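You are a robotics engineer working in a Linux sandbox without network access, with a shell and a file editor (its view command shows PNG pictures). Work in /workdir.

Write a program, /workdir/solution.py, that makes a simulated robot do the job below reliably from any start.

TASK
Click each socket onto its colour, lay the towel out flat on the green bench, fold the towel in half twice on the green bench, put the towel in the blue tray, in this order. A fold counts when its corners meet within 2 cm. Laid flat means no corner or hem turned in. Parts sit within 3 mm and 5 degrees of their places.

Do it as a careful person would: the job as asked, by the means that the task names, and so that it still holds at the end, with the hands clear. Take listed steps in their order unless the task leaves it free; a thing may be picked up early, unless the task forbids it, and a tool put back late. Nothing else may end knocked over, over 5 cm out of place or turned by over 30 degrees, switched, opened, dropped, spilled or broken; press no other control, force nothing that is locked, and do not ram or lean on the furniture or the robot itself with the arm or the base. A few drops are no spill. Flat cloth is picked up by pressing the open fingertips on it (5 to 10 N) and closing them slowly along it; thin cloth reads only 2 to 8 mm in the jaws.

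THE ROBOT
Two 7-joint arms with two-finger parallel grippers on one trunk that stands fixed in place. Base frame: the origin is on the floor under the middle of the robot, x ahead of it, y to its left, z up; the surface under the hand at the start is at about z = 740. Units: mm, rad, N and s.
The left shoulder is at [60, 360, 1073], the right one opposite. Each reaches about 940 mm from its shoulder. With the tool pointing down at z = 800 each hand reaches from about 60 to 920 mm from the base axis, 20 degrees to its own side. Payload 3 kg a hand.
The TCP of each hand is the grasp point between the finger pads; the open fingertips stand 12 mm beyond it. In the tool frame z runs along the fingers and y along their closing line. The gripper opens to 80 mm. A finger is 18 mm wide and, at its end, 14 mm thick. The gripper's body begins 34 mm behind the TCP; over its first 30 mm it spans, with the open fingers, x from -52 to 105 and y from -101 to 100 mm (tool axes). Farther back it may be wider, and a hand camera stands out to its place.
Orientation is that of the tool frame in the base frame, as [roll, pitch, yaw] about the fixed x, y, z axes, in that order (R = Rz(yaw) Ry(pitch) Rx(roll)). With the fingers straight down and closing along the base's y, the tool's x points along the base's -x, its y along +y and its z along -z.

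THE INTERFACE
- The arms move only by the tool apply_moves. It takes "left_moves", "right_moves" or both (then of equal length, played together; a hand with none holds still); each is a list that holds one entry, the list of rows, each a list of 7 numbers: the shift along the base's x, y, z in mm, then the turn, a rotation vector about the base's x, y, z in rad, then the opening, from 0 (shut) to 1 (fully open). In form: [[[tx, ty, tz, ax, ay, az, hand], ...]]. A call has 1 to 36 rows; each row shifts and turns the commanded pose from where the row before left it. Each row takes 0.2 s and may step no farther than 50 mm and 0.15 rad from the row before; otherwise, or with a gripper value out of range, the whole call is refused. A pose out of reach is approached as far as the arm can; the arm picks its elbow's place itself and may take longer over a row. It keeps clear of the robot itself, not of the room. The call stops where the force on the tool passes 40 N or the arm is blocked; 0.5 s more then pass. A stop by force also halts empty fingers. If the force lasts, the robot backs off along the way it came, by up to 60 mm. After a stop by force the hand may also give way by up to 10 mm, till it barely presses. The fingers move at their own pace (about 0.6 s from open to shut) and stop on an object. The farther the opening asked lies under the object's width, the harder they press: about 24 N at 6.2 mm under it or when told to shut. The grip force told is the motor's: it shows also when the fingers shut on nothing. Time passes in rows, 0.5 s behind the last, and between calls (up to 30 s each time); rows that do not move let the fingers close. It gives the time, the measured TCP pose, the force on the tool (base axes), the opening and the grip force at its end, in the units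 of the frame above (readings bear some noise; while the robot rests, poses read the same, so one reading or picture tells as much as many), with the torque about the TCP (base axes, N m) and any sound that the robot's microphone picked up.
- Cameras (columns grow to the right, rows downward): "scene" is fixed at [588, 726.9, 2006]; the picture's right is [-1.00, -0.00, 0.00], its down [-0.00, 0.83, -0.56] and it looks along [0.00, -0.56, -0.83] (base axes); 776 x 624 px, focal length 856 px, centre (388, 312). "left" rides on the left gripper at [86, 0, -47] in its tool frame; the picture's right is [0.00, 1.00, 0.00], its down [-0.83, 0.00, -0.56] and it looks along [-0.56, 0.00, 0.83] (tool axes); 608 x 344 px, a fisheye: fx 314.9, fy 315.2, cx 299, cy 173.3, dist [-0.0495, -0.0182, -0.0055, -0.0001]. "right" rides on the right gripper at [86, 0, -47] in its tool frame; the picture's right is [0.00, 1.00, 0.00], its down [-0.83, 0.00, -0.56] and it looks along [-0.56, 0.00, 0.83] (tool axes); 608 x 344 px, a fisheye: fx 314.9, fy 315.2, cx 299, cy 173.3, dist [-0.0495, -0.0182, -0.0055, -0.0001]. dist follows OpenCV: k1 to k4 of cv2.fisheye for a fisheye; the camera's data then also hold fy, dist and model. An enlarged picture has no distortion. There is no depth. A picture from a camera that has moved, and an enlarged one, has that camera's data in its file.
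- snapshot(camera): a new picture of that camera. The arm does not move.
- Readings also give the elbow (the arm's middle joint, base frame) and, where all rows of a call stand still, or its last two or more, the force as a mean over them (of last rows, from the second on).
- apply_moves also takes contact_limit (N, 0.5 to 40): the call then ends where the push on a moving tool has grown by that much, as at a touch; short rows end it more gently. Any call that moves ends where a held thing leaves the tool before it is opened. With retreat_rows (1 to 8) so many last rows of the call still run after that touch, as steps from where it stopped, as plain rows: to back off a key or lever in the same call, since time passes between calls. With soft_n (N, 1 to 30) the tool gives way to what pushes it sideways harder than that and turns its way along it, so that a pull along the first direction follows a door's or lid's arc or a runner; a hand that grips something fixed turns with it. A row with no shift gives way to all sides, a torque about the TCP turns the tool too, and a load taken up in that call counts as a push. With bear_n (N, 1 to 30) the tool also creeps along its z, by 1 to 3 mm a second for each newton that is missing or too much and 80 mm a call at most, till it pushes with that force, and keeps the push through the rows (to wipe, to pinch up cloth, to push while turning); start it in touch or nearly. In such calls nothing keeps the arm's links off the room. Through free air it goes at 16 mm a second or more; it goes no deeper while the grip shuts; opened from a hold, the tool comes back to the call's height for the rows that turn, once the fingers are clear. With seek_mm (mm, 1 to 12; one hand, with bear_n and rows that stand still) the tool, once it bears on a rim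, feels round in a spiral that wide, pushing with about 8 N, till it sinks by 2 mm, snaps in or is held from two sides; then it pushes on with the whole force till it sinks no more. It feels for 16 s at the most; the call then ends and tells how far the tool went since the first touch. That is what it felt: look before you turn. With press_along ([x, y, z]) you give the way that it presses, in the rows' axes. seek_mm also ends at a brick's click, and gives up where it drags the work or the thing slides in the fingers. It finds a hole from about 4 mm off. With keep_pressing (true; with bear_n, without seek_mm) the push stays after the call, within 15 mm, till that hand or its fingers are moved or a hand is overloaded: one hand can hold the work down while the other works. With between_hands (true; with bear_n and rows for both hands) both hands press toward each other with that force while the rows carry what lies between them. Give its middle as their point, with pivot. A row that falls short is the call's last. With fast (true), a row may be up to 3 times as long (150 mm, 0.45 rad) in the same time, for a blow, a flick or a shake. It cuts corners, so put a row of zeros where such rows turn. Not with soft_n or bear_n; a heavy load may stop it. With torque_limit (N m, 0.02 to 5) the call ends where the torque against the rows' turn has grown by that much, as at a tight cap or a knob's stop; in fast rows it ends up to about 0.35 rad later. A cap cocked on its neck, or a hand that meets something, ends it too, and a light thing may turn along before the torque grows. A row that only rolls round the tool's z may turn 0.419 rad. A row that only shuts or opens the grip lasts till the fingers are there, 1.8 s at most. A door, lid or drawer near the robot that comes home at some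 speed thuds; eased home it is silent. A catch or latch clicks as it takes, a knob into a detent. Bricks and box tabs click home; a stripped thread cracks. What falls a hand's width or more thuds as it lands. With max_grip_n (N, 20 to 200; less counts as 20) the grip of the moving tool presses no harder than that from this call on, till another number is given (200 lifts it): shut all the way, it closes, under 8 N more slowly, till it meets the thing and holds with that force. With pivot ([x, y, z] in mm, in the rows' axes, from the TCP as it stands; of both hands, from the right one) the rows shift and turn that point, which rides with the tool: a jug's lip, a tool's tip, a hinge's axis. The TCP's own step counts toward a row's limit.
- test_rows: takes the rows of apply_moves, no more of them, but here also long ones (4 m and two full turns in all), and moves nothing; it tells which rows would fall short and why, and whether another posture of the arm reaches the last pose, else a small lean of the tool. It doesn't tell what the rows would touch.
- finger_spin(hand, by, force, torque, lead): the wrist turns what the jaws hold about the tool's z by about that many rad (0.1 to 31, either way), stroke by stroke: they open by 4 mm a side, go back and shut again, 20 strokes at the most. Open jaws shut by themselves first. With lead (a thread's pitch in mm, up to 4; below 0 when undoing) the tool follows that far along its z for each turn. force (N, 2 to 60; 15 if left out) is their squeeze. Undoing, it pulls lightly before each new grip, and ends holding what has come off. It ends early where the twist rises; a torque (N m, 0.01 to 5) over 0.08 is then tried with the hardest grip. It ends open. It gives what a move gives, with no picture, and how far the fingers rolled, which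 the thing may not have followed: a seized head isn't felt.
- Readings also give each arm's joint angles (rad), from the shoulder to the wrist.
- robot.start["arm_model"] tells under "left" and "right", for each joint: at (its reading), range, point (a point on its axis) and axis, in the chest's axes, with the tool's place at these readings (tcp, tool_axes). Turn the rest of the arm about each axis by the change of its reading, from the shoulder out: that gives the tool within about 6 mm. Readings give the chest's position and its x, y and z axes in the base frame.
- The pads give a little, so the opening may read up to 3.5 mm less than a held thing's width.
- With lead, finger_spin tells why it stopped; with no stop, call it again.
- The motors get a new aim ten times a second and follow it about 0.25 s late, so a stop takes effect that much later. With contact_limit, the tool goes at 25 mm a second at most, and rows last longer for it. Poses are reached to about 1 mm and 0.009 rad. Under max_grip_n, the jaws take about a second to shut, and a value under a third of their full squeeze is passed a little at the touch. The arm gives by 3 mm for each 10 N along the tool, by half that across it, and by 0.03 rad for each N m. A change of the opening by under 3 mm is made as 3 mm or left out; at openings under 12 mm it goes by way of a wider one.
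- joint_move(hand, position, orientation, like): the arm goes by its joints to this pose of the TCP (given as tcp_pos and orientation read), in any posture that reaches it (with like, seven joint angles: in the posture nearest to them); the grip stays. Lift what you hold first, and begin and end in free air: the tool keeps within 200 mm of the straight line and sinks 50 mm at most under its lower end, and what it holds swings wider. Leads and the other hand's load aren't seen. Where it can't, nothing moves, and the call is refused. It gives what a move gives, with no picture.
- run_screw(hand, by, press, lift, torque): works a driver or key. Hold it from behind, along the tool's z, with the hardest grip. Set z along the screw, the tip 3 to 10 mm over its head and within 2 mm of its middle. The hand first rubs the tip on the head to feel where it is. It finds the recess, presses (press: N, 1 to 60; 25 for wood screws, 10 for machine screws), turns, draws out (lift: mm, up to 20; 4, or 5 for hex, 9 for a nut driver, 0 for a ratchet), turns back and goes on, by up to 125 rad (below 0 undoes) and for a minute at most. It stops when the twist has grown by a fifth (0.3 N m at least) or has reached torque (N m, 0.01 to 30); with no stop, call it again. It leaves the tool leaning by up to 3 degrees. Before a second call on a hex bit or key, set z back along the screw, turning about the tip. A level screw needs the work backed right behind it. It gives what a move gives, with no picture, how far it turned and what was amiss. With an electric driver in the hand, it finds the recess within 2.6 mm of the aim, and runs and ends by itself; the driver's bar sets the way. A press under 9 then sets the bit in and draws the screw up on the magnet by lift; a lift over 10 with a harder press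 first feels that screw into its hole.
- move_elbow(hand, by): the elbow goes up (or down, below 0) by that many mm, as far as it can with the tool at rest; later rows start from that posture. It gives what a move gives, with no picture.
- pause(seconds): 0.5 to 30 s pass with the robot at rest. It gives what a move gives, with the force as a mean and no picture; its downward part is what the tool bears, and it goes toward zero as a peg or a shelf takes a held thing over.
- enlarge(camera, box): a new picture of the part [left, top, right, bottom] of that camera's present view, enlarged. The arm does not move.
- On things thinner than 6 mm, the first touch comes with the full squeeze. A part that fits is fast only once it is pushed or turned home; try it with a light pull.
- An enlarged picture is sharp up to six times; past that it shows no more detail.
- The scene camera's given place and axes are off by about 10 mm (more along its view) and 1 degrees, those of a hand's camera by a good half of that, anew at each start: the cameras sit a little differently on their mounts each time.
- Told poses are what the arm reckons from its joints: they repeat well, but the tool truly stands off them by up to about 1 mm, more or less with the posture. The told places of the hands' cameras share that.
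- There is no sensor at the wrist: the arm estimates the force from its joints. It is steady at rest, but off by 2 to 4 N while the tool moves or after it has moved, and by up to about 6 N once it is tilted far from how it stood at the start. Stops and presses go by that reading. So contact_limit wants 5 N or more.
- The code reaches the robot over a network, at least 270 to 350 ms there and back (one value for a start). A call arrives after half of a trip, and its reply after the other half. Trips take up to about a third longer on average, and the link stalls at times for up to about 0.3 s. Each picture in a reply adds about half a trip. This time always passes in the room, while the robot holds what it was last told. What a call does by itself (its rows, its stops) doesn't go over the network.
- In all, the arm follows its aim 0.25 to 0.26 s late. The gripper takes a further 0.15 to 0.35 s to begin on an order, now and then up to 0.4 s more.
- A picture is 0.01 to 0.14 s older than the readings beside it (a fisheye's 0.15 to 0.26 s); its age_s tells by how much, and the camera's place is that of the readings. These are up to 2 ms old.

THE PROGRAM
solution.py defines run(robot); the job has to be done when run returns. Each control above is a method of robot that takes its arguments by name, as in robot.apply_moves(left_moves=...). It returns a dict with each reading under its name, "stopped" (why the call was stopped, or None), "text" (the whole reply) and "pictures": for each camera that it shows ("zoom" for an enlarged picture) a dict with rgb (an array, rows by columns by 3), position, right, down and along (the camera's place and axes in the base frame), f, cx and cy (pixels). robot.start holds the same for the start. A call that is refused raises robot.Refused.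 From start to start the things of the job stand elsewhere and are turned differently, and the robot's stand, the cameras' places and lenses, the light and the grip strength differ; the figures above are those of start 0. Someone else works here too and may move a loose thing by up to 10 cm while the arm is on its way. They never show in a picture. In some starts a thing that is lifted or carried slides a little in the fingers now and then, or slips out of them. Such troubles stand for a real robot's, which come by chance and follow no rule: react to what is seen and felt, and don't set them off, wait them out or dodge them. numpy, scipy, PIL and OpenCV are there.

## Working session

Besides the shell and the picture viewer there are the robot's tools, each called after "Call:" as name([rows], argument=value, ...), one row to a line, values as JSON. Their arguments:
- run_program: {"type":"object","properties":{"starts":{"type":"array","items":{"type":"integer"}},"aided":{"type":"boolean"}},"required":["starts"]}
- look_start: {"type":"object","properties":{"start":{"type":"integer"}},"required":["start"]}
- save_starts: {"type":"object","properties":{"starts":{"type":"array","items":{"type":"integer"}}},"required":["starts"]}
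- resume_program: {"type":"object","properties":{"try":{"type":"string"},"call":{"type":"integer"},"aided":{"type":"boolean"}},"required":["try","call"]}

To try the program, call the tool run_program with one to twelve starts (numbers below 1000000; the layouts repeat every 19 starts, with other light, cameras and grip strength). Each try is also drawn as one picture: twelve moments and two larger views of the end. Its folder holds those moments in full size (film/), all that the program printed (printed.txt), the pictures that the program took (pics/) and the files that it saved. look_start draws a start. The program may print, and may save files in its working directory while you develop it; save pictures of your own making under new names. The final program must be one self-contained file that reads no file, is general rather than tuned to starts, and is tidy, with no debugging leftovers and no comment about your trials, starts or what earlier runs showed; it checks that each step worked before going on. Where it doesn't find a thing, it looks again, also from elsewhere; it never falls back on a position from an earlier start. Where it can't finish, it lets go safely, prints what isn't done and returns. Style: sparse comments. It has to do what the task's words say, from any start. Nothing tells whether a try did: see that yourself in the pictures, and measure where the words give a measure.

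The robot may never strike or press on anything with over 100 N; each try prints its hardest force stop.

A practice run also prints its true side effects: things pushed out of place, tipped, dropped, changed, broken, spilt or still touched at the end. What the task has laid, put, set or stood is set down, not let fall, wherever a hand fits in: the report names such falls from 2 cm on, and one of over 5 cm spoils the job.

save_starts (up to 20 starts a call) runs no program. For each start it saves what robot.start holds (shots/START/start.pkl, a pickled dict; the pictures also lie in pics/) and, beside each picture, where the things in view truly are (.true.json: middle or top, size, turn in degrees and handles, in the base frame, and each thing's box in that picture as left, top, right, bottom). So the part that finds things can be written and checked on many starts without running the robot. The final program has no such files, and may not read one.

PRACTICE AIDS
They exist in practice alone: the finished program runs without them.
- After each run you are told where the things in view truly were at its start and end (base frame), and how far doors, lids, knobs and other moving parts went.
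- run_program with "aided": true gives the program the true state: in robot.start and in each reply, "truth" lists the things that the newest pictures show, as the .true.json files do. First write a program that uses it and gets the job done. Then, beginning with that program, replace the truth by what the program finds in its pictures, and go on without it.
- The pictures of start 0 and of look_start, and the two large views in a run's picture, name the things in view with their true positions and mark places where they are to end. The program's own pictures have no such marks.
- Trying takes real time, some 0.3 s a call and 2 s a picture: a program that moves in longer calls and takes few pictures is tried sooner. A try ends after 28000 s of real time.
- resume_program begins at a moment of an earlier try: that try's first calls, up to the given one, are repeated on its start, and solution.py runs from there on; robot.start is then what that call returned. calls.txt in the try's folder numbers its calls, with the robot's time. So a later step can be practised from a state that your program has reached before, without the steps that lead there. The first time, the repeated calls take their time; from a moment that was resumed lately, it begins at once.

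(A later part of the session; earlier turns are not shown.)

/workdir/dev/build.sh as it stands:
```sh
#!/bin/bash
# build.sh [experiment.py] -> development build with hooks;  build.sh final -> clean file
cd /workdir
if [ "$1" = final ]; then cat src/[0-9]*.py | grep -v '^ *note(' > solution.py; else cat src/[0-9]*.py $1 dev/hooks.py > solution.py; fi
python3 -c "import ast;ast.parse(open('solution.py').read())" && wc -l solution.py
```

```bash
cd /workdir; cat src/50_arms.py; cat dev/x21.py; cat dev/x22.py; cat dev/xt.py; cat dev/x20.py dev/x23.py; cat dev/rv.sh dev/lr.sh
```

```text
# ---------------------------------------------------------------- the arms

def bearing(hand, p):
    return heading([p[0] - 60, p[1] - 360 * SIDE[hand]])


def wrist_angle(hand, p, yaw):
    """The yaw as the wrist would turn to it, and how far that is from the middle of its range."""
    middle = bearing(hand, p) - 0.785 * SIDE[hand]
    return middle + wrap(yaw - middle), abs(wrap(yaw - middle))


def lean_and_yaw(hand, p, axes):
    lean = turn_between(-UP, axes[:, 2])
    return np.r_[lean, wrist_angle(hand, p, heading(-(rot(-lean) @ axes)[:, 0]))[0]]


def skeleton(hand, p, axes):
    """Balls (x, y, z, radius) that stand for an arm with its elbow up, and how far its wrist is from its shoulder."""
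    shoulder = np.array([60.0, 360 * SIDE[hand], 1073])
    flange = p - 207 * axes[:, 2]
    wrist = flange + 88 * unit(np.cross(axes[:, 2], np.cross(shoulder - flange, axes[:, 2])))
    span = norm(wrist - shoulder)
    along = np.clip((span ** 2 + 327 ** 2 - 393 ** 2) / (2 * span), -327, 327)
    frame = frame_along(wrist - shoulder, UP)
    elbow = shoulder + frame @ [np.sqrt(327 ** 2 - along ** 2), 0, along]
    limbs = ((p + axes @ [0, -75, -65], p + axes @ [0, 75, -65], 32), (p, p + axes @ [85, 0, -80], 30),
             (p - 130 * axes[:, 2], p - 230 * axes[:, 2], 55), (flange, wrist, 62), (wrist, elbow, 72), (elbow, shoulder, 70))
    return np.concatenate([np.c_[np.linspace(a, b, 8), [radius] * 8] for a, b, radius in limbs]), span


def in_reach(hand, p, axes):
    return 228 < skeleton(hand, p, axes)[1] < 703


def eased(hand, p, axes):
    """The pose, leaned as little as will do, so that the wrist is neither too far from the shoulder nor too near."""
    hinge = at(across(way(bearing(hand, p))), 0)
    for lean in sorted(np.arange(-0.7, 0.71, 0.05), key=abs):
        if 245 < skeleton(hand, p, rot(lean * hinge) @ axes)[1] < 690:
            return p, rot(lean * hinge) @ axes
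    return p, axes


def arms_apart(poses):
    """The least distance between the arms at these poses."""
    a, b = (skeleton(hand, *poses[hand][:2])[0] for hand in HANDS)
    return (np.linalg.norm(a[:, None, :3] - b[:, :3], axis=2) - a[:, 3:] - b[:, 3]).min()


def clearance(p, axes, opening, obstacles):
    """The least distance of the gripper from the bench and from a cloud of points."""
    gap = opening / 2
    boxes = np.array([[[-9, gap, -20], [9, gap + 15, 12.5]], [[-13, gap, -34], [13, gap + 30, -17]],
                      [[-24, 0, -150], [24, 102, -34]], [[-52, 0, -150], [-24, 50, -49]],
                      [[24, 0, -150], [96, 30, -50]], [[24, 0, -150], [106, 30, -62]]])
    local = (obstacles - p) @ axes
    local[:, 1] = np.abs(local[:, 1])
    outside = np.maximum(np.maximum(boxes[:, :1] - local, local - boxes[:, 1:]), 0)
    corners = np.concatenate([box_corners(low * [1, 0, 1] - high * [0, 1, 0], high) for low, high in boxes])
    return min(np.linalg.norm(outside, axis=2).min(initial=99), (p + corners @ axes.T)[:, 2].min() - BENCH + 3)


class Arms:
    """Both arms and the cameras. A goal is (position, axes, opening in mm); None or nothing keeps what is."""

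    def __init__(self, robot):
        self.robot, self.now = robot, robot.start
        self.opening = {hand: min(80.0, self.width(hand)) for hand in HANDS}
        self.mounts = {camera: np.zeros(6) for camera in ("scene",) + HANDS}
        self.eyes = {}
        for hand in HANDS:
            p, axes = self.pose(hand)
            eye, eye_axes = camera_pose(robot.start["pictures"][hand])
            self.eyes[hand] = (axes.T @ (eye - p), axes.T @ eye_axes)

    def pose(self, hand):
        return self.tcp(hand), Rotation.from_euler("xyz", self.now[hand + "_orientation"]).as_matrix()

    def tcp(self, hand):
        return np.array(self.now[hand + "_tcp_pos"], float)

    def width(self, hand):
        return self.now[hand + "_gripper_width"]

    def plan(self, goals, step):
        goals = {hand: g if isinstance(g, list) else [g] for hand, g in goals.items()}
        state = {hand: (*self.pose(hand), self.opening[hand]) for hand in goals}
        rows = {hand: [] for hand in goals}
        for legs in zip(*goals.values()):
            spans, count = {}, 1
            for hand, leg in zip(goals, legs):
                old = state[hand]
                new = state[hand] = tuple(o if n is None else n for o, n in zip(old, (*leg, None, None, None)))
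                a, b = lean_and_yaw(hand, *old[:2]), lean_and_yaw(hand, *new[:2])
                spans[hand] = (new[0] - old[0], a, b)
                count = max(count, norm(new[0] - old[0]) / step, (norm(b[:3] - a[:3]) + abs(b[3] - a[3])) / 0.14)
            count = int(np.ceil(count))
            for hand, (shift, a, b) in spans.items():
                turns = [rot(q[:3]) @ tool(q[3]) for q in np.linspace(a, b, count + 1)]
                rows[hand] += [[*shift / count, *rotvec(s @ r.T), state[hand][2] / 80] for r, s in zip(turns, turns[1:])]
        return rows

    def play(self, rows, **options):
        """Plays the rows; gives the reason if they were stopped."""
        for first in range(0, len(next(iter(rows.values()))), 36):
            part = {hand: [[float(x) for x in row] for row in r[first:first + 36]] for hand, r in rows.items()}
            self.now = self.robot.apply_moves(**{hand + "_moves": [r] for hand, r in part.items()}, **options)
            self.opening.update({hand: 80 * r[-1][6] for hand, r in part.items()})
            if self.now["stopped"]:
                return self.now["stopped"]
        return None

    def move(self, goals, step=45.0, **options):
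        return self.play(self.plan(goals, step), **options)

    def go(self, hand, *goals, step=45.0):
        """A move of one hand that has to arrive."""
        self.travel({hand: list(goals)}, step)

    def travel(self, goals, step=45.0):
        ends = {hand: [goal[0] for goal in legs if goal[0] is not None][-1] for hand, legs in goals.items()}
        for _ in range(2):
            stopped = self.move(goals, step)
            miss = max(norm(self.tcp(hand) - end) for hand, end in ends.items())
            if stopped or miss < 3 or miss > 20:
                break
            goals = {hand: (end,) for hand, end in ends.items()}
        if stopped or miss > 6:
            raise Trouble(f"a hand did not get through: {stopped or 'out of reach'}")

    def grip(self, hands, openings, **options):
        return self.play({hand: [[0] * 6 + [o / 80] for o in openings] for hand in hands}, **options)

    def wait(self, seconds):
        self.now = self.robot.pause(seconds=seconds)

    def reaches(self, hand, *goals):
        """Whether the last goal is in reach by way of the others."""
        steps = np.array(self.plan({hand: list(goals)}, 45.0)[hand])
        rows = []
        for part in np.array_split(steps, min(len(steps), 36)):
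            turn = np.linalg.multi_dot([np.eye(3)] + [rot(row[3:6]) for row in part[::-1]])
            rows.append([float(x) for x in (*part[:, :3].sum(0), *rotvec(turn), 1)])
        try:
            return "would fall short" not in self.robot.test_rows(**{hand + "_moves": [rows]})["text"]
        except self.robot.Refused:
            return False

    def rise(self, hand, z):
        if self.tcp(hand)[2] < z:
            self.move({hand: (at(self.tcp(hand), z),)})

    def park(self, *hands):
        """Takes hands up and aside, out of each other's way."""
        self.move({hand: [(at(self.tcp(hand), max(self.tcp(hand)[2], BENCH + 150)),),
                          (at((400, 560 * SIDE[hand]), BENCH + 330), tool(), 80)] for hand in hands})

    def straighten(self, hand):
        """Brings an arm whose elbow has wandered back to the upright posture; the hand has to be in free air."""
        p, axes = self.pose(hand)
        joints, side, aim = self.now[hand + "_joint angles"], SIDE[hand], bearing(hand, p)
        elbow = skeleton(hand, p, axes)[0][39, :3]
        if norm(elbow - self.now[hand + "_elbow"]) < 60 and abs(joints[2]) < 1.2:
            return
        lean = np.arctan2((elbow[:2] - [60, 360 * side]) @ way(aim), elbow[2] - 1073) - 0.255
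        like = [-side * aim, lean, 0, joints[3], 0, np.pi - lean - joints[3], side * (lean_and_yaw(hand, p, axes)[3] - aim)]
        try:
            self.now = self.robot.joint_move(hand=hand, position=p.tolist(), orientation=self.now[hand + "_orientation"],
                                             like=[float(q) for q in like])
        except self.robot.Refused as refused:
            note("REFUSED", refused)
            self.now = self.robot.move_elbow(hand=hand, by=300)
        note("straightened", hand, np.array(joints), np.array(self.now[hand + "_joint angles"]), norm(elbow - self.now[hand + "_elbow"]))

    def viewpoint(self, hand, point, yaw, pitch, distance):
        """The pose from which the hand's camera looks straight at a point."""
        axes = tool(yaw, pitch)
        eye, eye_axes = self.eyes[hand]
        return point - axes @ (eye + distance * eye_axes[:, 2]), axes

    def look(self, camera, point, radius):
        """An enlarged picture of a ball round a point, with the fingers marked as hiding what is behind them."""
        picture = self.robot.start["pictures"][camera]
        eye, eye_axes = camera_pose(picture)
        if camera in HANDS:
            p, axes = self.pose(camera)
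            eye, eye_axes = p + axes @ self.eyes[camera][0], axes @ self.eyes[camera][1]
        q = (point - eye) @ eye_axes
        off = np.arctan2(norm(q[:2]), q[2])
        off = off * (1 + picture["dist"][0] * off ** 2) if camera in HANDS else np.tan(off)
        size = np.array(picture["rgb"].shape[1::-1])
        half = picture["f"] * np.arctan2(radius, norm(q))
        middle = np.clip([picture["cx"], picture["cy"]] + picture["f"] * off * unit(q[:2]), 10, size - 10)
        box = np.r_[np.maximum(middle - half, 0), np.minimum(middle + half, size)]
        reply = self.robot.enlarge(camera=camera, box=[int(b) for b in box])
        view = View(reply["pictures"]["zoom"], camera, self.mounts[camera])
        if camera in HANDS:
            gap, margin = self.width(camera) / 2, 0.5 if self.mounts[camera].any() else 6.0
            finger = np.r_[box_corners([-9 - margin, gap - margin, -20], [9 + margin, gap + 15 + margin, 12 + margin]),
                           box_corners([-14, gap + 10, -40], [14, gap + 36, -34])]
            for side in (1, -1):
                view.hide(p + finger * [1, side, 1] @ axes.T)
        return view


def edge_pose(strip, side, u, pitch):
    """the fingertip's lower edge lies u inside the side"""
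    out=strip.normals[side%4]; axes=tool(heading(-out),pitch)
    e=axes@[9*np.sign(-pitch),0,12.5]
    return at(strip.on_side(side)-u*out,BENCH+1.5)-e, axes
CLOSE=[52,*np.arange(52,0,-8),0,0,0]
def f2(job,strip,P):
    arms=job.arms; spine=strip.facing(FIRST_LAY); out=strip.normals[(spine+2)%4]; kind=P['kind']
    station={"left": job.on_hem("left", strip, spine + 2, 8, 0.25), "right": job.on_hem("right", strip, spine, 10, 0.06)}
    course = edge_course(np.array([job.near_edge - 38, job.middle[1] + 137]), SECOND_LAY)
    stations = job.fold_stations(station, strip.normals[(spine + 1) % 4], course)
    hem=at(strip.on_side(spine+2),743)
    def see():
        if P.get('see',1): arms.look('left',hem,45)
    hinge=at(across(out),0)
    if kind=='hard':
        W=P['W']; station['left']=edge_pose(strip,spine+2,P['E'],-P['roll']); station['right']=job.on_hem("right", strip, spine, 10, P.get('rroll',0.31-P['roll']))
        note('apart',arms_apart(station))
        job.hover(station,W); job.touch(station,W); arms.grip(HANDS,[W,W,W,*np.arange(W,0,-P.get('dw',8)),0,0,0],bear_n=P['M']); job.tighten(HANDS); see()
    if kind=='first':
        station['left']=edge_pose(strip,spine+2,P['E'],-P['roll'])
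        job.hover({'left':(station['left'][0]+at(30*out,0),station['left'][1]),'right':station['right']},52)
        job.touch({'right':station['right']},P['W']); job.pinch({'right':station['right']},P['W'],double=['right'])
        p,axes=arms.pose('right'); h=P['h']
        arms.move({'right':(p+at(P['in']*out,h),rot(-P['tilt']*hinge)@axes)},step=15); arms.look('left',at(strip.middle,745),150)
        if P.get('stop'): return
        arms.go('left',(at(station['left'][0],HOVER),)); job.touch({'left':station['left']},P['V']); job.pinch({'left':station['left']},P['V'],tries=1); see()
    note('pinched both',[arms.width(h) for h in HANDS])
    now={h:arms.pose(h) for h in HANDS}; now={h:(at(p,station[h][0][2]),station[h][1]) for h,(p,a) in now.items()}
    try: stations = job.fold_stations(station, strip.normals[(spine + 1) % 4], course)
    except Trouble: note('old stations')
    job.carry(*stations[:1]); arms.look("scene", at(strip.middle, 830), 200); note("hangs", [arms.width(hand) for hand in HANDS], truth(job))
    C=np.array(towel_truth(job)['own_corners'])
    if P.get('lay',0) and np.linalg.norm(C[:,None]-C,axis=2).max()<75:
        job.carry(*stations[1:9]); job.carry(*stations[9:], step=20); job.release(HANDS, SECOND_LAY)
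        arms.look('scene',at(job.middle,745),200); note('PACKET',truth(job)); C=np.array(towel_truth(job)['own_corners'])[:,:2]; C-=C.mean(0); note('u',C@-SECOND_LAY,'v',C@across(SECOND_LAY))
def run(robot):
    arms,job=restore(robot); note('VARIANT',P)
    f2(job,stub(job),P)
def tow(job,packet,P):
    arms,tray=job.arms,job.tray
    k = packet.facing(SECOND_LAY); out = packet.normals[k]; W=P['W']; kind=P.get('kind','scoop')
    base=packet.on_side(k)+P.get('along',0)*across(out)
    if kind=='scoop':
        station = {"right": (at(base - (W/2-P.get('o',5)) * out, TOUCH), rot(at(P['tilt'] * across(out), 0)) @ tool(heading(out) + np.pi / 2))}
        job.hover(station,W); job.touch(station,W)
        gaps = np.r_[[W] * 3, np.arange(W - 4, 8, -4), [0] * 4]
        creep = np.r_[0, 0, -np.diff(np.maximum(gaps, 6))[:-1]] / 2*P.get('creep',1)
        arms.play({"right": [[*-c * out, 0, 0, 0, 0, gap / 80] for c, gap in zip(creep, gaps)]}, bear_n=P['N'])
        job.tighten(['right']); turn=np.pi/2
    else:
        turn=np.pi; station={'right':(at(base-P['inside']*out,TOUCH),tool(heading(out)+turn,-P['tilt']))}
        job.hover(station,W); job.pinch(station,W,tries=1)
    arms.look('right',at(base-20*out,745),60); arms.look('scene',at(packet.middle,745),160); note("spine", arms.width("right"),truth(job))
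    C=np.array(towel_truth(job)['own_corners']); note('u',((C[:,:2]-packet.on_side(k))@-out),'v',(C[:,:2]-packet.on_side(k))@across(out))
    if not P.get('go'): return
    into = min(np.r_[tray.place.axes.T, -tray.place.axes.T], key=lambda axis: axis[1])
    p = arms.tcp("right")
    tail, stations = p[:2] - 100 * out, []
    for q in [p + 12 * UP] + [at(tray.place.middle + along * into, TOUCH + height)
                              for along, height in P.get('path',((-260, 25), (-170, 60), (-60, 60), (40, 40), (66, 14)))]:
        for r in np.linspace(p, q, int(norm(q - p) / 20) + 2)[1:]:
            tail = r[:2] + 100 * unit(tail - r[:2])
            stations.append({"right": (r, tool(heading(r[:2] - tail) + turn))})
        p = q
    job.carry(*stations[:-8]); arms.look('scene',at(arms.tcp('right'),760),220)
    job.carry(*stations[-8:])
    arms.grip(["right"], [30])
    arms.rise("right", BENCH + 120)
    job.check_in_tray()
def run(robot):
    arms,job=restore(robot); note('VARIANT',P)
    tow(job,stub(job),P)
def towel_truth(job):
    t=[t for t in (job.arms.robot.truth or []) if t['name']=='towel']
    return t[0] if t else None
def truth(job,towel=None):
    t=towel_truth(job)
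    if not t: return ''
    C=np.array(t['own_corners']); D=np.linalg.norm(C[:,None]-C,axis=2)
    return 'open %.2f z %s d %s'%(t['lies_open'],(C[:,2]-740).astype(int).tolist(),[int(D[i,j]) for i,j in ((0,1),(1,2),(2,3),(3,0),(0,2),(1,3))])
def label(job,tip):
    t=towel_truth(job)
    if not t: return ''
    d=np.linalg.norm(np.array(t['own_corners'])[:,:2]-tip.xy,axis=1); return '%d:%d'%(d.argmin(),d.min())
STYLES=((15,15,1.571,40),(13,13,-0.785,44))
def STYLE(job,towel):
    return STYLES[int(job.variant%2)] if towel.share>0.45 else STYLES[1]
_srun=SocketJob.run
def _srun2(self):
    try: _srun(self); note('SOCKETS done',self.arms.now['clock'])
    except Trouble as e: note('SOCKETS FAILED',e); print('SOCKETS FAILED',e); self.use(self.main_hand)
SocketJob.run=_srun2
_frun=run
def run(robot):
    _frun(robot); t=[t for t in (robot.truth or []) if t['name']=='towel']
class TimeUp(Exception): pass
CAP=900
_spread=TowelJob.spread
def _spread2(self,*a):
    if self.arms.now['clock']>CAP: raise TimeUp
    return _spread(self,*a)
TowelJob.spread=_spread2
def run(robot):
    global STROKE,SPINE_IN,SCOOP_N
    k=int(round(robot.start['left_tcp_pos'][0]*10))
    STROKE,SPINE_IN,SCOOP_N=(19,23)[k&1],(13,9)[k>>1&1],(8,14)[k>>2&1]
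    arms=Arms(robot); sj=SocketJob(arms); sj.calibrate()
    job=TowelJob(arms,sj.rail,sj.board)
    try: job.run()
    except Trouble as e: note('FAILED',e)
    except TimeUp: note('TIME UP'); return
    job.return_tray(); arms.park(*HANDS); arms.look('scene',at(job.tray.place.middle,BENCH),250); note('END',truth(job))
#!/bin/bash
# rv.sh exp.py "dict(...)" : resumed experiment with parameters
cd /workdir; (cat dev/xt.py dev/states.txt; echo "P=$2"; cat dev/$1) > dev/t.py; dev/build.sh dev/t.py >/dev/null
#!/bin/bash
# the last n resumed tries, briefly
cd /workdir; for d in $(ls -d runs/* | tail -${1:-1}); do echo "== $d $(tail -1 $d/log.txt)"; grep -vE '^  #|^RESUMED|^real' $d/log.txt | cut -c1-${2:-200}; done; date
```

```bash
cd /workdir; dev/lr.sh 3; grep -h VARIANT runs/05[1-3]*/log.txt; dev/rv.sh x21.py "dict(kind='first',E=6,roll=0.2,W=60,V=68,h=62,tilt=0,see=0,lay=1,**{'in':10})"; grep -n "^P=" solution.py
```

```text
== runs/051_start408 real time 446.58
VARIANT {'kind': 'hard', 'E': 10, 'roll': 0.08, 'W': 76, 'M': 12}
apart 84.26
pinched both (8.00 3.80)
hangs (8.00 3.80) open 0.07 z [36, 37, 1, 38] d [41, 54, 63, 4, 65, 38]
== runs/052_start408 real time 67.81
VARIANT {'kind': 'first', 'E': 5, 'roll': 0.2, 'W': 60, 'V': 60, 'h': 70, 'in': 12, 'tilt': 0.0}
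pinched (4.90)
pinched (6.60)
pinched both (6.60 4.90)
hangs (5.20 4.90) open 0.09 z [50, 60, 42, 47] d [16, 20, 17, 19, 17, 27]
== runs/053_start408 real time 118.07
VARIANT {'kind': 'first', 'E': 7, 'roll': 0.2, 'W': 52, 'V': 52, 'h': 45, 'in': 8, 'tilt': 0.0, 'lay': 1}
pinched (6.30)
pinched (6.30)
pinched both (6.30 6.30)
hangs (6.30 6.30) open 0.06 z [23, 40, 18, 22] d [47, 27, 32, 3, 32, 48]
PACKET open 0.27 z [1, 2, 8, 1] d [13, 21, 7, 8, 11, 20]
u [-1.7,-10.8,6.6,5.9] v [-1.1,8.2,-3.2,-3.9]
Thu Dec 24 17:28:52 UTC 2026
VARIANT {'kind': 'hard', 'E': 10, 'roll': 0.08, 'W': 76, 'M': 12}
VARIANT {'kind': 'first', 'E': 5, 'roll': 0.2, 'W': 60, 'V': 60, 'h': 70, 'in': 12, 'tilt': 0.0}
VARIANT {'kind': 'first', 'E': 7, 'roll': 0.2, 'W': 52, 'V': 52, 'h': 45, 'in': 8, 'tilt': 0.0, 'lay': 1}
2021:P=dict(kind='first',E=6,roll=0.2,W=60,V=68,h=62,tilt=0,see=0,lay=1,**{'in':10})
```

```bash
cd /workdir; cat src/60_socket_job.py
```

```text
# ---------------------------------------------------------------- clicking the sockets on

GRIP_HEIGHT = 22.0
CARRY = PAD_LEVEL + LENGTH + 40
PRESS = 27.0
FEW_STANCES = ((0, 0.1, 330), (0, 0, 160), (-0.9, -0.2, 240), (-1.7, 0.3, 180), (-1.4, 0.1, 350))
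MANY_STANCES = ((0, 0, 360), (0.7, 0.5, 260), (0.8, 0, 135), (0, 0, 135), (-0.8, 0, 135), (-1.6, 0, 135),
                (-2.3, 0, 135), (-1.57, 0.55, 260), (-1.2, 0, 360))


class SocketJob:
    def __init__(self, arms):
        self.arms = arms
        self.hand = self.main_hand = self.rail = self.board = None
        self.loose, self.seated, self.perched = {}, set(), set()

    def run(self):
        self.calibrate()
        tries = np.zeros(8)
        for _ in range(20):
            try:
                self.survey()
                if len(self.seated) == 8:
                    return
                for colour in sorted(self.perched):
                    self.press_home(colour)
                while any(tries[c] < 7 for c in self.loose):
                    colour = min(self.loose, key=lambda c: (tries[c] + 2 * (not self.loose[c].stands), -self.rail.seat(c)[0]))
                    tries[colour] += 1
                    self.handle(self.loose[colour])
                if tries.max() == 7:
                    break
            except Trouble as trouble:
                note("TROUBLE", trouble)
                self.let_go()
        self.survey()
        if len(self.seated) < 8:
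            raise Trouble("sockets not clicked on: " + ", ".join(COLOURS[c] for c in range(8) if c not in self.seated))

    # -- looking

    def find_rail(self):
        arms = self.arms
        for ahead, aside in ((0, 0), (220, 0), (100, 200), (100, -150)):
            arms.move({h: [(at(arms.tcp(h), max(arms.tcp(h)[2], BENCH + 150)),),
                           (at((430 + ahead, (280 + aside) * SIDE[h]), BENCH + 360), tool(0, 0.35), 80)] for h in HANDS})
            views = [arms.look(h, at(arms.tcp(h) + [90, 0, 0], BENCH), 300) for h in HANDS]
            self.rail, pads = spot_rail(views, Grid([200, -750], [1100, 750], 3.0), np.radians(np.arange(0, 360, 2.0)))
            note("spotted", self.rail.p, pads)
            if pads > 3.8:
                self.hand = self.main_hand = self.main_hand or ("left" if self.rail.p[1] > -100 else "right")
                self.find_board(views)
                return
        raise Trouble("the socket rail was not found")

    def find_board(self, views):
        grid = Grid(self.rail.p - 420, self.rail.p + 420, 3.0)
        evidence = seen = 0
        for view in views:
            rgb, free = view.flatten(grid, BOARD)
            hue, sat, val = hue_sat_val(rgb)
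            wood = ramp(np.abs(hue - 38), 16, 10) * ramp(sat, 0.28, 0.36)
            evidence += (np.maximum(ramp(sat, 0.24, 0.17), wood) * ramp(val, 0.2, 0.3) - bench_likeness(rgb)) * free
            seen += free
        evidence = evidence / np.maximum(seen, 1) * ~grid.paint(self.rail.outline(3))
        self.board, score = grid.find_rectangle(evidence, np.array([170.0, 90.0]), np.radians(np.arange(-45, 46, 1.5)))
        note("board", self.board.middle, self.board.angle * 57.3, score)

    def views_of(self, hand, point, stances, breadth=0.6, offsets=((0, 0, 0),)):
        """Pictures of a place from several (yaw, pitch, distance) stances."""
        views = []
        for yaw, pitch, distance in stances:
            p, axes = self.arms.viewpoint(hand, point, yaw * SIDE[hand], pitch, distance)
            here = self.arms.tcp(hand)
            self.arms.move({hand: [(at(here, max(here[2], CARRY)),), (at(p, max(p[2], CARRY)), axes), (p,)]})
            views += [self.arms.look(hand, point + offset, breadth * distance) for offset in offsets]
        return views

    def calibrate(self):
        """Works out how the hand cameras truly sit, from pictures of the rail; it has to lie still meanwhile."""
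        arms = self.arms
        for _ in range(3):
            arms.mounts.update({hand: np.zeros(6) for hand in HANDS})
            self.find_rail()
            views = []
            for hand in sorted(HANDS, key=lambda h: h == self.hand):
                arms.park(other_hand(hand))
                views += self.views_of(hand, self.rail.p, MANY_STANCES if hand == self.hand else FEW_STANCES)
            self.rail, agree = fit_rail(views, self.rail, [30, 30, 10, 0.3, 0.3, 0.3], (4, 4, 2, 1, 1), arms.mounts)
            if self.rail.up[2] > 0.9997 and abs(self.rail.p[2] - PAD_LEVEL) < 5:
                self.rail.p[2] = PAD_LEVEL
                self.rail, agree = fit_rail(views, self.rail, [30, 30, 0.02, 0.3, 0.3, 0.3], (2, 1, 1), arms.mounts)
            worst = min(rail_match([view], [self.rail])[0] for view in views)
            note("rail", self.rail.p, self.rail.up * 57.3, agree, *[arms.mounts[h] * [1, 1, 1, 57, 57, 57] for h in HANDS], worst)
            if agree > 1500 and worst > 0.35:
                return
        if agree < 1000:
            raise Trouble("the cameras could not be checked against the rail")

    def on_stud(self, colour, height=0.0):
        return Socket(colour, self.rail.seat(colour) + height * self.rail.up, self.rail.up)

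    def track_rail(self, views, afresh=False, held=None):
        """Fits the rail to pictures, leaving out what the sockets hide; tells whether it is plainly there.

        Afresh, it may lie anywhere near and at another tilt; otherwise it has only slid a little.
        """
        rail = self.rail
        if afresh:
            grid = Grid(rail.p - 320, rail.p + 320, 2.0)
            seen, _ = spot_rail(views, grid, heading(rail.axes[:, 0]) + np.radians(np.arange(-60, 61)))
            rails = [rail, match_rail(views, rail, 6, False), match_rail(views, seen, 15, True)]
            rail = rails[(rail_match(views, rails) + [0.06, 0.04, 0]).argmax()]
        saved = [view.free.copy() for view in views]
        for view in views:
            for socket in [Socket(c, rail.seat(c), rail.up) for c in self.seated | self.perched] + ([held] if held else []):
                view.hide(socket.hull(1.5))
        if afresh:
            rail, agree = fit_rail(views, rail, [9, 9, 3, 0.2, 0.2, 0.1], (3, 3, 2, 1))
            if rail.up[2] > 0.9997 and abs(rail.p[2] - PAD_LEVEL) < 3:
                level = Rail(at(rail.p, PAD_LEVEL), rot([0, 0, heading(rail.axes[:, 0])]))
                rail, agree = fit_rail(views, level, [9, 9, 0.02, 1e-4, 1e-4, 0.1], (2, 1))
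        else:
            rail, agree = fit_rail(views, match_rail(views, rail, 8, False), [5, 5, 0.02, 1e-4, 1e-4, 0.01], (3, 1.5, 1))
        match = rail_match(views, [rail])[0]
        for view, free in zip(views, saved):
            view.free = free
        note("track", rail.p - self.rail.p, rail.up * 57.3, agree, match)
        if agree > 14 * len(views) and match > 0.55:
            self.rail = rail
            return True
        return False

    def survey(self):
        """Finds the rail, the board and every socket afresh."""
        self.use(self.main_hand)
        for turn in (0, 0.3, -0.3):
            middle = at((2 * self.board.middle + self.rail.p[:2]) / 3 + [0, 30 * SIDE[self.hand]], BOARD)
            stances = [(yaw + turn, 0.05, 350) for yaw in (0, -0.8, -1.57)]
            views = self.views_of(self.hand, middle, stances, 0.47, ((-105, 0, 0), (105, 0, 0)))
            if self.track_rail(views, afresh=True):
                break
            self.find_rail()
            self.arms.park(other_hand(self.hand))
        else:
            raise Trouble("the socket rail was lost")
        self.arms.straighten(self.hand)
        self.find_board(views)
        self.loose, self.seated, self.perched = {}, set(), set()
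        for colour in range(8):
            self.judge(views, colour)
        self.find_loose(views, Grid(middle - 330, middle + 330, 1.5))
        for offset in ((0, 250), (250, 100), (0, -300), (250, -200), (250, 350), (-150, 0)):
            if len(self.loose) + len(self.seated | self.perched) < 8:
                centre = middle + [offset[0], offset[1] * SIDE[self.hand], 0]
                views = self.views_of(self.hand, centre, ((0, 0, 350), (-0.9, 0, 350)), 0.47, ((-105, 0, 0), (105, 0, 0)))
                self.find_loose(views, Grid(centre - 280, centre + 280, 1.5))

    def judge(self, views, colour):
        """Notes whether a socket is clicked on its stud, only perched on it, or not there."""
        middles = np.array([self.on_stud(colour, h).middle for h in np.arange(-4, 13, 0.5)])
        socket = best_socket(views, colour, middles, self.rail.up[None], 0.5)
        height = (socket.foot - self.rail.seat(colour)) @ self.rail.up
        note("judge", COLOURS[colour], height, socket.score)
        self.seated.discard(colour)
        self.perched.discard(colour)
        if socket.score > LIKELY:
            (self.seated if height < 2.2 else self.perched).add(colour)

    def find_loose(self, views, grid):
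        for view in views:
            view.hide(self.rail.hull())
            for colour in self.seated | self.perched:
                view.hide(self.on_stud(colour).hull(1))
            view.fields.clear()
        allowed = ~grid.paint(self.rail.outline(3))
        for colour in range(8):
            if colour not in self.seated | self.perched | set(self.loose):
                socket = find_socket(views, grid, colour, allowed)
                note("found", COLOURS[colour], socket.foot, socket.axis, socket.score)
                if socket.score > LIKELY + 0.08 * (not socket.stands):
                    self.loose[colour] = socket
            if colour in self.loose:
                allowed &= np.linalg.norm(grid.xy - self.loose[colour].middle[:2], axis=2) > 20

    # -- planning

    def obstacles(self, without):
        board = Grid(self.board.middle - 200, self.board.middle + 200, 5.0).points(BOARD).reshape(-1, 3)
        rail = self.rail.place([[x, y, 0 if y else STUD_HEIGHT] for x in np.linspace(-1, 1, 67) * RAIL[0]
                                for y in (-RAIL[1], -12, 0, 12, RAIL[1])])
        sockets = [s for s in self.loose.values() if s.colour != without] + [self.on_stud(c) for c in self.seated | self.perched]
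        rims = [np.linspace(s.hull()[::2], s.hull()[1::2], 5).reshape(-1, 3) for s in sockets]
        return np.concatenate([board[self.board.outside(board) < 0] - 2.5 * UP, rail] + rims)

    def grasps(self, socket, others):
        """Poses in which to take a socket, the most direct first: (position, axes, way that the socket is to point)."""
        options = []
        if abs(socket.axis[2]) > 0.7:
            for yaw in np.arange(-np.pi, np.pi, 0.15):
                for pitch in (0, 0.3, -0.3, 0.55, -0.55) if socket.stands else (-0.6,):
                    for higher in (0, 4):
                        p = socket.middle + (GRIP_HEIGHT - LENGTH / 2 + higher) * UP
                        cost = 0.6 * abs(wrap(yaw + 0.3 * SIDE[self.hand])) + 0.3 * higher + 8 * abs(pitch) + 2 * (pitch != 0)
                        options.append((cost, p, tool(yaw, pitch), UP if socket.stands else at(-way(yaw), 0)))
        else:
            for turn, pitch, along in ((np.pi, -0.6, 20), (0, 0.87, 27), (np.pi, -0.45, 22), (0, 0.75, 27)):
                for higher in (0, 2):
                    p = socket.foot + along * socket.axis + (max(17.0 - socket.radius, 0) + higher) * UP
                    options.append((len(options), p, tool(heading(socket.axis) + turn, pitch), UP))
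        rated = []
        for cost, p, axes, goal in options:
            room = clearance(p, axes, 2 * socket.radius + 10, others[np.linalg.norm(others - p, axis=1) < 150])
            if room > 0 and wrist_angle(self.hand, p, lean_and_yaw(self.hand, p, axes)[3])[1] < 2.95:
                rated.append((cost + 2 * max(5 - room, 0), p, axes, goal))
        return [option[1:] for option in sorted(rated, key=lambda option: option[0])]

    def use(self, hand):
        if hand != self.hand:
            self.arms.park(self.hand)
            self.hand = hand

    def choose_grasp(self, socket):
        """The best grasp in reach; the other hand steps in where the main one has none."""
        for hand in (self.main_hand, other_hand(self.main_hand)):
            self.use(hand)
            tested = []
            for p, axes, goal in self.grasps(socket, self.obstacles(socket.colour)):
                if len(tested) < 30 and all(norm(rotvec(axes @ other.T)) > 0.1 + 0.15 * socket.stands for other in tested):
                    tested.append(axes)
                    if self.arms.reaches(hand, *self.approach(p, axes), (p,), (p - at(12 * way(bearing(hand, p)), 0),)):
                        return p, axes, goal
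        raise Trouble(f"no way to take the {COLOURS[socket.colour]} socket")

    def approach(self, p, axes, opening=None):
        hover = p - 45 * axes[:, 2]
        high = max(hover[2], CARRY + 10)
        here = self.arms.tcp(self.hand)
        return (at(here, max(here[2], high)),), (at(hover, high), axes, opening), (hover,)

    # -- handling

    def handle(self, socket):
        p, axes, goal = self.choose_grasp(socket)
        arms, hand = self.arms, self.hand
        note("##", COLOURS[socket.colour], p, lean_and_yaw(hand, p, axes))
        opening = 2 * socket.radius + 10
        arms.go(hand, *self.approach(p, axes, opening + 20))
        view = arms.look(hand, socket.middle, 45)
        seen = refine_socket([view], socket, 5)
        note("close", seen.middle - socket.middle, seen.axis, seen.score)
        if seen.score < LIKELY:
            raise Trouble("the socket is not where it was")
        axes = rot(turn_between(socket.axis, seen.axis)) @ axes
        p = p + seen.middle - socket.middle
        arms.go(hand, (p - 28 * axes[:, 2], axes, opening + 4), step=20)
        if arms.move({hand: [(p - 20 * axes[:, 2], None, opening), (p,)]}, step=5, contact_limit=9):
            raise Trouble("the fingers met something")
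        arms.grip([hand], [0] * 3)
        if abs(arms.width(hand) - 2 * socket.radius + 0.5) > 3:
            raise Trouble("the socket is not in the fingers")
        del self.loose[socket.colour]
        p, axes = arms.pose(hand)
        held = Socket(socket.colour, (seen.foot - p) @ axes * [1, 0, 1], seen.axis @ axes)
        arms.go(hand, (p + 12 * UP,), (at(p, CARRY + 10),), step=30)
        if held.axis[2] < -0.97 and hand == self.main_hand:
            self.click_on(held)
        else:
            self.set_down(held, goal)

    def in_hand(self, held):
        """Looks how the held socket (given in the tool's frame) now sits in the fingers."""
        p, axes = self.arms.pose(self.hand)
        view = self.arms.look(self.hand, p + axes @ held.middle, 32)
        best = Socket(held.colour, p + axes @ held.foot, axes @ held.axis)
        for slide, turn, sharpness in ((1.5, 0.1, 0.7), (0.5, 0.035, 0.3)):
            steps = np.array([best.axis * along + np.cross(best.axis, axes[:, 1]) * aside
                              for along in range(-6, 7) for aside in (-1, 0, 1)]) * slide
            turns = np.array([rot(axes[:, 1] * k * turn) @ best.axis for k in range(-4, 5)])
            best = best_socket([view], held.colour, best.middle + steps, turns, sharpness)
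        seen = Socket(held.colour, (best.foot - p) @ axes, best.axis @ axes, best.score)
        note("in hand", held.foot, seen.foot, seen.axis, seen.score)
        shifted = norm(seen.foot - held.foot) > 2.5 or norm(seen.axis - held.axis) > 0.09
        return seen if shifted and seen.score > LIKELY else held

    def pose_for(self, held, foot, axis, yaw):
        """The tool pose that puts the held socket's foot at a place, with its axis along the given one."""
        axes = rot(turn_between(UP, axis)) @ tool(yaw) @ rot(turn_between(held.axis, -UP))
        return foot - axes @ held.foot, axes

    def click_on(self, held):
        arms, hand, colour = self.arms, self.hand, held.colour

        def above(height):
            return self.pose_for(held, self.on_stud(colour, height).foot, self.rail.up, self.rail_yaw())

        def offset():
            return (arms.tcp(hand) - above(0)[0]) @ self.rail.axes

        def find_stud():
            p, axes = arms.pose(hand)
            view = arms.look(hand, self.rail.seat(colour) - 15 * at(way(self.rail_yaw()), 0), 75)
            return self.track_rail([view], held=Socket(colour, p + axes @ held.foot, axes @ held.axis))

        for attempt in range(5):
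            if norm(offset()[:2]) > 10:
                arms.go(hand, (at(above(50)[0], max(above(50)[0][2], CARRY + 10)), above(0)[1]), above(26))
            else:
                arms.go(hand, above(32), above(26), step=15)
            held = self.in_hand(held)
            if held.axis[2] > -0.96 or held.foot[2] < 16:
                break
            if not find_stud():
                self.refind_rail()
                continue
            for height in (6, 4.5, 3, 2):
                arms.move({hand: above(STUD_HEIGHT + height)}, step=10)
                if norm(offset()[:2]) < 0.45:
                    break
            arms.move({hand: above(-1)}, step=2, contact_limit=7)
            snapped = self.snapped()
            note("touch at", offset())
            for seek in ({}, {"seek_mm": 4.0}, {})[attempt > 0:]:
                if not snapped:
                    arms.grip([hand], [0] * (2 if seek else 4), bear_n=PRESS if seek or offset()[2] < 8.7 else 14,
                              press_along=[float(x) for x in -self.rail.up], **seek)
                    snapped = self.snapped()
                    note("pressed to", offset(), seek, snapped)
            if offset()[2] < -2:
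                arms.move({hand: (arms.tcp(hand) - offset()[2] * self.rail.up,)}, step=3)
            if not snapped:
                find_stud()
                held = self.in_hand(held)
                note("pressed at", offset())
            if snapped or norm(offset()[:2]) < 2.5 and offset()[2] < 6.5:
                self.release(held, arms.tcp(hand) + 45 * self.rail.up)
                self.check_seat(colour)
                if colour in self.perched:
                    self.press_home(colour)
                if colour not in self.seated:
                    raise Trouble("the socket is not on its stud")
                return
        arms.rise(hand, CARRY + 10)
        self.set_down(held, UP)

    def rail_yaw(self):
        return wrap(2 * heading(self.rail.axes[:, 0])) / 2

    def snapped(self):
        return any(sound in str(self.arms.now.get("heard")) for sound in ("snap", "click"))

    def refind_rail(self):
        views = self.views_of(self.hand, self.rail.p, ((-1.57, 0.2, 340), (-0.7, 0, 340), (0, 0, 340)), 0.7)
        if self.track_rail(views, afresh=True):
            self.find_board(views)

    def release(self, held, clear):
        opening = 2 * held.radius + 12
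        self.arms.grip([self.hand], [opening])
        self.arms.move({self.hand: (clear, None, opening)}, step=15)

    def check_seat(self, colour):
        self.arms.grip([self.hand], [60])
        view = self.arms.look(self.hand, self.on_stud(colour).middle, 70)
        self.seated.add(colour)
        self.track_rail([view])
        self.judge([view], colour)

    def press_home(self, colour):
        """Pushes a perched socket down with the shut fingertips."""
        arms, hand, up = self.arms, self.hand, self.rail.up
        axes = rot(turn_between(UP, up)) @ tool(self.rail_yaw())
        top = self.rail.seat(colour) + (LENGTH + 12.5) * up
        arms.go(hand, *self.approach(top + 15 * up, axes, 4), (top + 15 * up,))
        arms.move({hand: (top - 2 * up,)}, step=2, contact_limit=6)
        arms.grip([hand], [4] * 8, bear_n=30)
        arms.go(hand, (top + 12 * up,), (top + 25 * up,), step=4)
        self.check_seat(colour)

    def free_places(self, held, goal):
        """Poses in which the held socket can be set down with room round it, the handiest first."""
        others = self.obstacles(held.colour)
        tall = others[others[:, 2] > BOARD]
        side = SIDE[self.main_hand]
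        best = self.rail.p[:2] + [0, 110 * side]
        spots = Grid(self.board.middle - 200, self.board.middle + 200, 20.0).xy.reshape(-1, 2)
        spots = spots[(self.board.outside(spots) < -28) & (np.linalg.norm(spots - [60, 360 * side], axis=1) > 340)]
        room = np.array([np.linalg.norm(tall[:, :2] - xy, axis=1).min() for xy in spots])
        spots = spots[np.argsort(np.linalg.norm(spots - best, axis=1) + 10 * np.maximum(55 - room, 0))]
        for yaw in np.array([-0.8, -1.57, 0, -2.3, 0.8, 1.57] if held.axis[0] < 0 else [0, -1.57, 1.57, -0.8, 0.8]) * SIDE[self.hand]:
            axis = UP if goal[2] > 0.5 else at(-way(yaw), 0)
            places = (Socket(held.colour, at(xy, BOARD + held.radius * (goal[2] < 0.5)), axis) for xy in spots)
            clear = (place for place in places if np.linalg.norm(tall - place.middle, axis=1).min() > held.radius + 16
                     and clearance(*self.pose_for(held, place.foot, axis, yaw), 2 * held.radius + 14, tall) > 6)
            yield from ((place, yaw) for place in islice(clear, 0, 12, 4))

    def set_down(self, held, goal):
        arms, hand = self.arms, self.hand
        for place, yaw in self.free_places(held, goal):
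            p, axes = self.pose_for(held, place.foot, place.axis, yaw)
            if arms.reaches(hand, (at(p, CARRY + 25), axes), (p,), (p - 45 * axes[:, 2],)):
                break
        else:
            raise Trouble("no room to set a socket down")
        arms.go(hand, (at(arms.tcp(hand), CARRY + 25),), (at(p, CARRY + 25), axes))
        arms.go(hand, (p + 25 * UP, axes), (p + 12 * UP,), step=20)
        arms.move({hand: (p - 14 * UP,)}, step=2, contact_limit=5)
        note("set down", arms.tcp(hand) - p)
        self.release(held, arms.tcp(hand) - 40 * axes[:, 2] + 10 * UP)
        arms.grip([hand], [80])
        self.use(self.main_hand)
        views = self.views_of(self.hand, place.middle, ((0, 0, 210), (-1.2, 0, 210)), 0.3)
        socket = socket_near(views, held.colour, place.middle)
        note("stands", socket.foot, socket.axis, socket.score)
        if socket.score < LIKELY:
            raise Trouble("the socket did not stay where it was set")
        self.loose[held.colour] = socket

    def let_go(self):
        """Gets the hand empty and clear after a mishap."""
        arms, hand = self.arms, self.hand
        p, axes = arms.pose(hand)
        if arms.opening[hand] < 1 and arms.width(hand) > 8:
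            arms.move({hand: (at(p, max(p[2] - 20, BENCH + 60)),)}, step=10, contact_limit=6)
            arms.move({hand: (at(p, BENCH + 12),)}, step=3, contact_limit=6)
        arms.grip([hand], [min(max(arms.opening[hand], arms.width(hand) + 10), 80)])
        arms.move({hand: (arms.tcp(hand) - 35 * axes[:, 2],)}, step=15)
        arms.rise(hand, CARRY + 30)
        arms.grip([hand], [80])
```

Call:
resume_program(try="050_start408", call=127, aided=true)

```text
start 408: the program ran to its end; ended at 343 s after 21 calls; force stops 0; side effects: towel tray was pushed out of place; picture: runs/054_start408/film.png
truly, at the start (base frame, mm): socket rail middle [515.0, 162.0, 763.0], turned -90.0 degrees; banded socket middle [601.0, 255.0, 768.0], turned -66.0 degrees; banded socket middle [554.0, 277.0, 768.0], turned -36.0 degrees; banded socket middle [400.0, 320.0, 756.0], turned -65.0 degrees; banded socket middle [564.0, 229.0, 768.0], turned 78.0 degrees; banded socket middle [351.0, 224.0, 768.0], turned -71.0 degrees; banded socket middle [345.0, 343.0, 752.0], turned 11.0 degrees; banded socket middle [349.0, 269.0, 768.0], turned -40.0 degrees; banded socket middle [439.0, 229.0, 768.0], turned 147.0 degrees; towel middle [526.0, -78.0, 761.0], its own corners [[551.0, -105.0, 741.0], [603.0, -1.0, 745.0], [491.0, -9.0, 741.0], [490.0, -201.0, 741.0]], 22% lying open; green bench top [720.0, -110.0, 740.0], turned -90.0 degrees; towel tray top [498.0, -428.0, 744.0], turned -95.0 degrees; socket board middle [515.0, 220.0, 746.0], turned -90.0 degrees; blue tray middle [498.0, -428.0, 755.0], turned -95.0 degrees
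truly, at the end (base frame, mm): socket rail middle [515.0, 162.0, 763.0], turned -90.0 degrees; banded socket middle [601.0, 255.0, 768.0], turned -66.0 degrees; banded socket middle [554.0, 277.0, 768.0], turned -36.0 degrees; banded socket middle [400.0, 320.0, 756.0], turned -65.0 degrees; banded socket middle [564.0, 229.0, 768.0], turned 78.0 degrees; banded socket middle [351.0, 224.0, 768.0], turned -71.0 degrees; banded socket middle [345.0, 343.0, 752.0], turned 11.0 degrees; banded socket middle [349.0, 269.0, 768.0], turned -40.0 degrees; banded socket middle [439.0, 229.0, 768.0], turned 147.0 degrees; towel middle [540.0, -105.0, 745.0], its own corners [[586.0, 8.0, 741.0], [577.0, 14.0, 743.0], [562.0, 19.0, 745.0], [564.0, 13.0, 743.0]], 27% lying open; green bench top [720.0, -110.0, 740.0], turned -90.0 degrees; towel tray top [560.0, -519.0, 744.0], turned -90.0 degrees; blue tray middle [560.0, -519.0, 755.0], turned -90.0 degrees; socket board middle [515.0, 220.0, 746.0], turned -90.0 degrees
```

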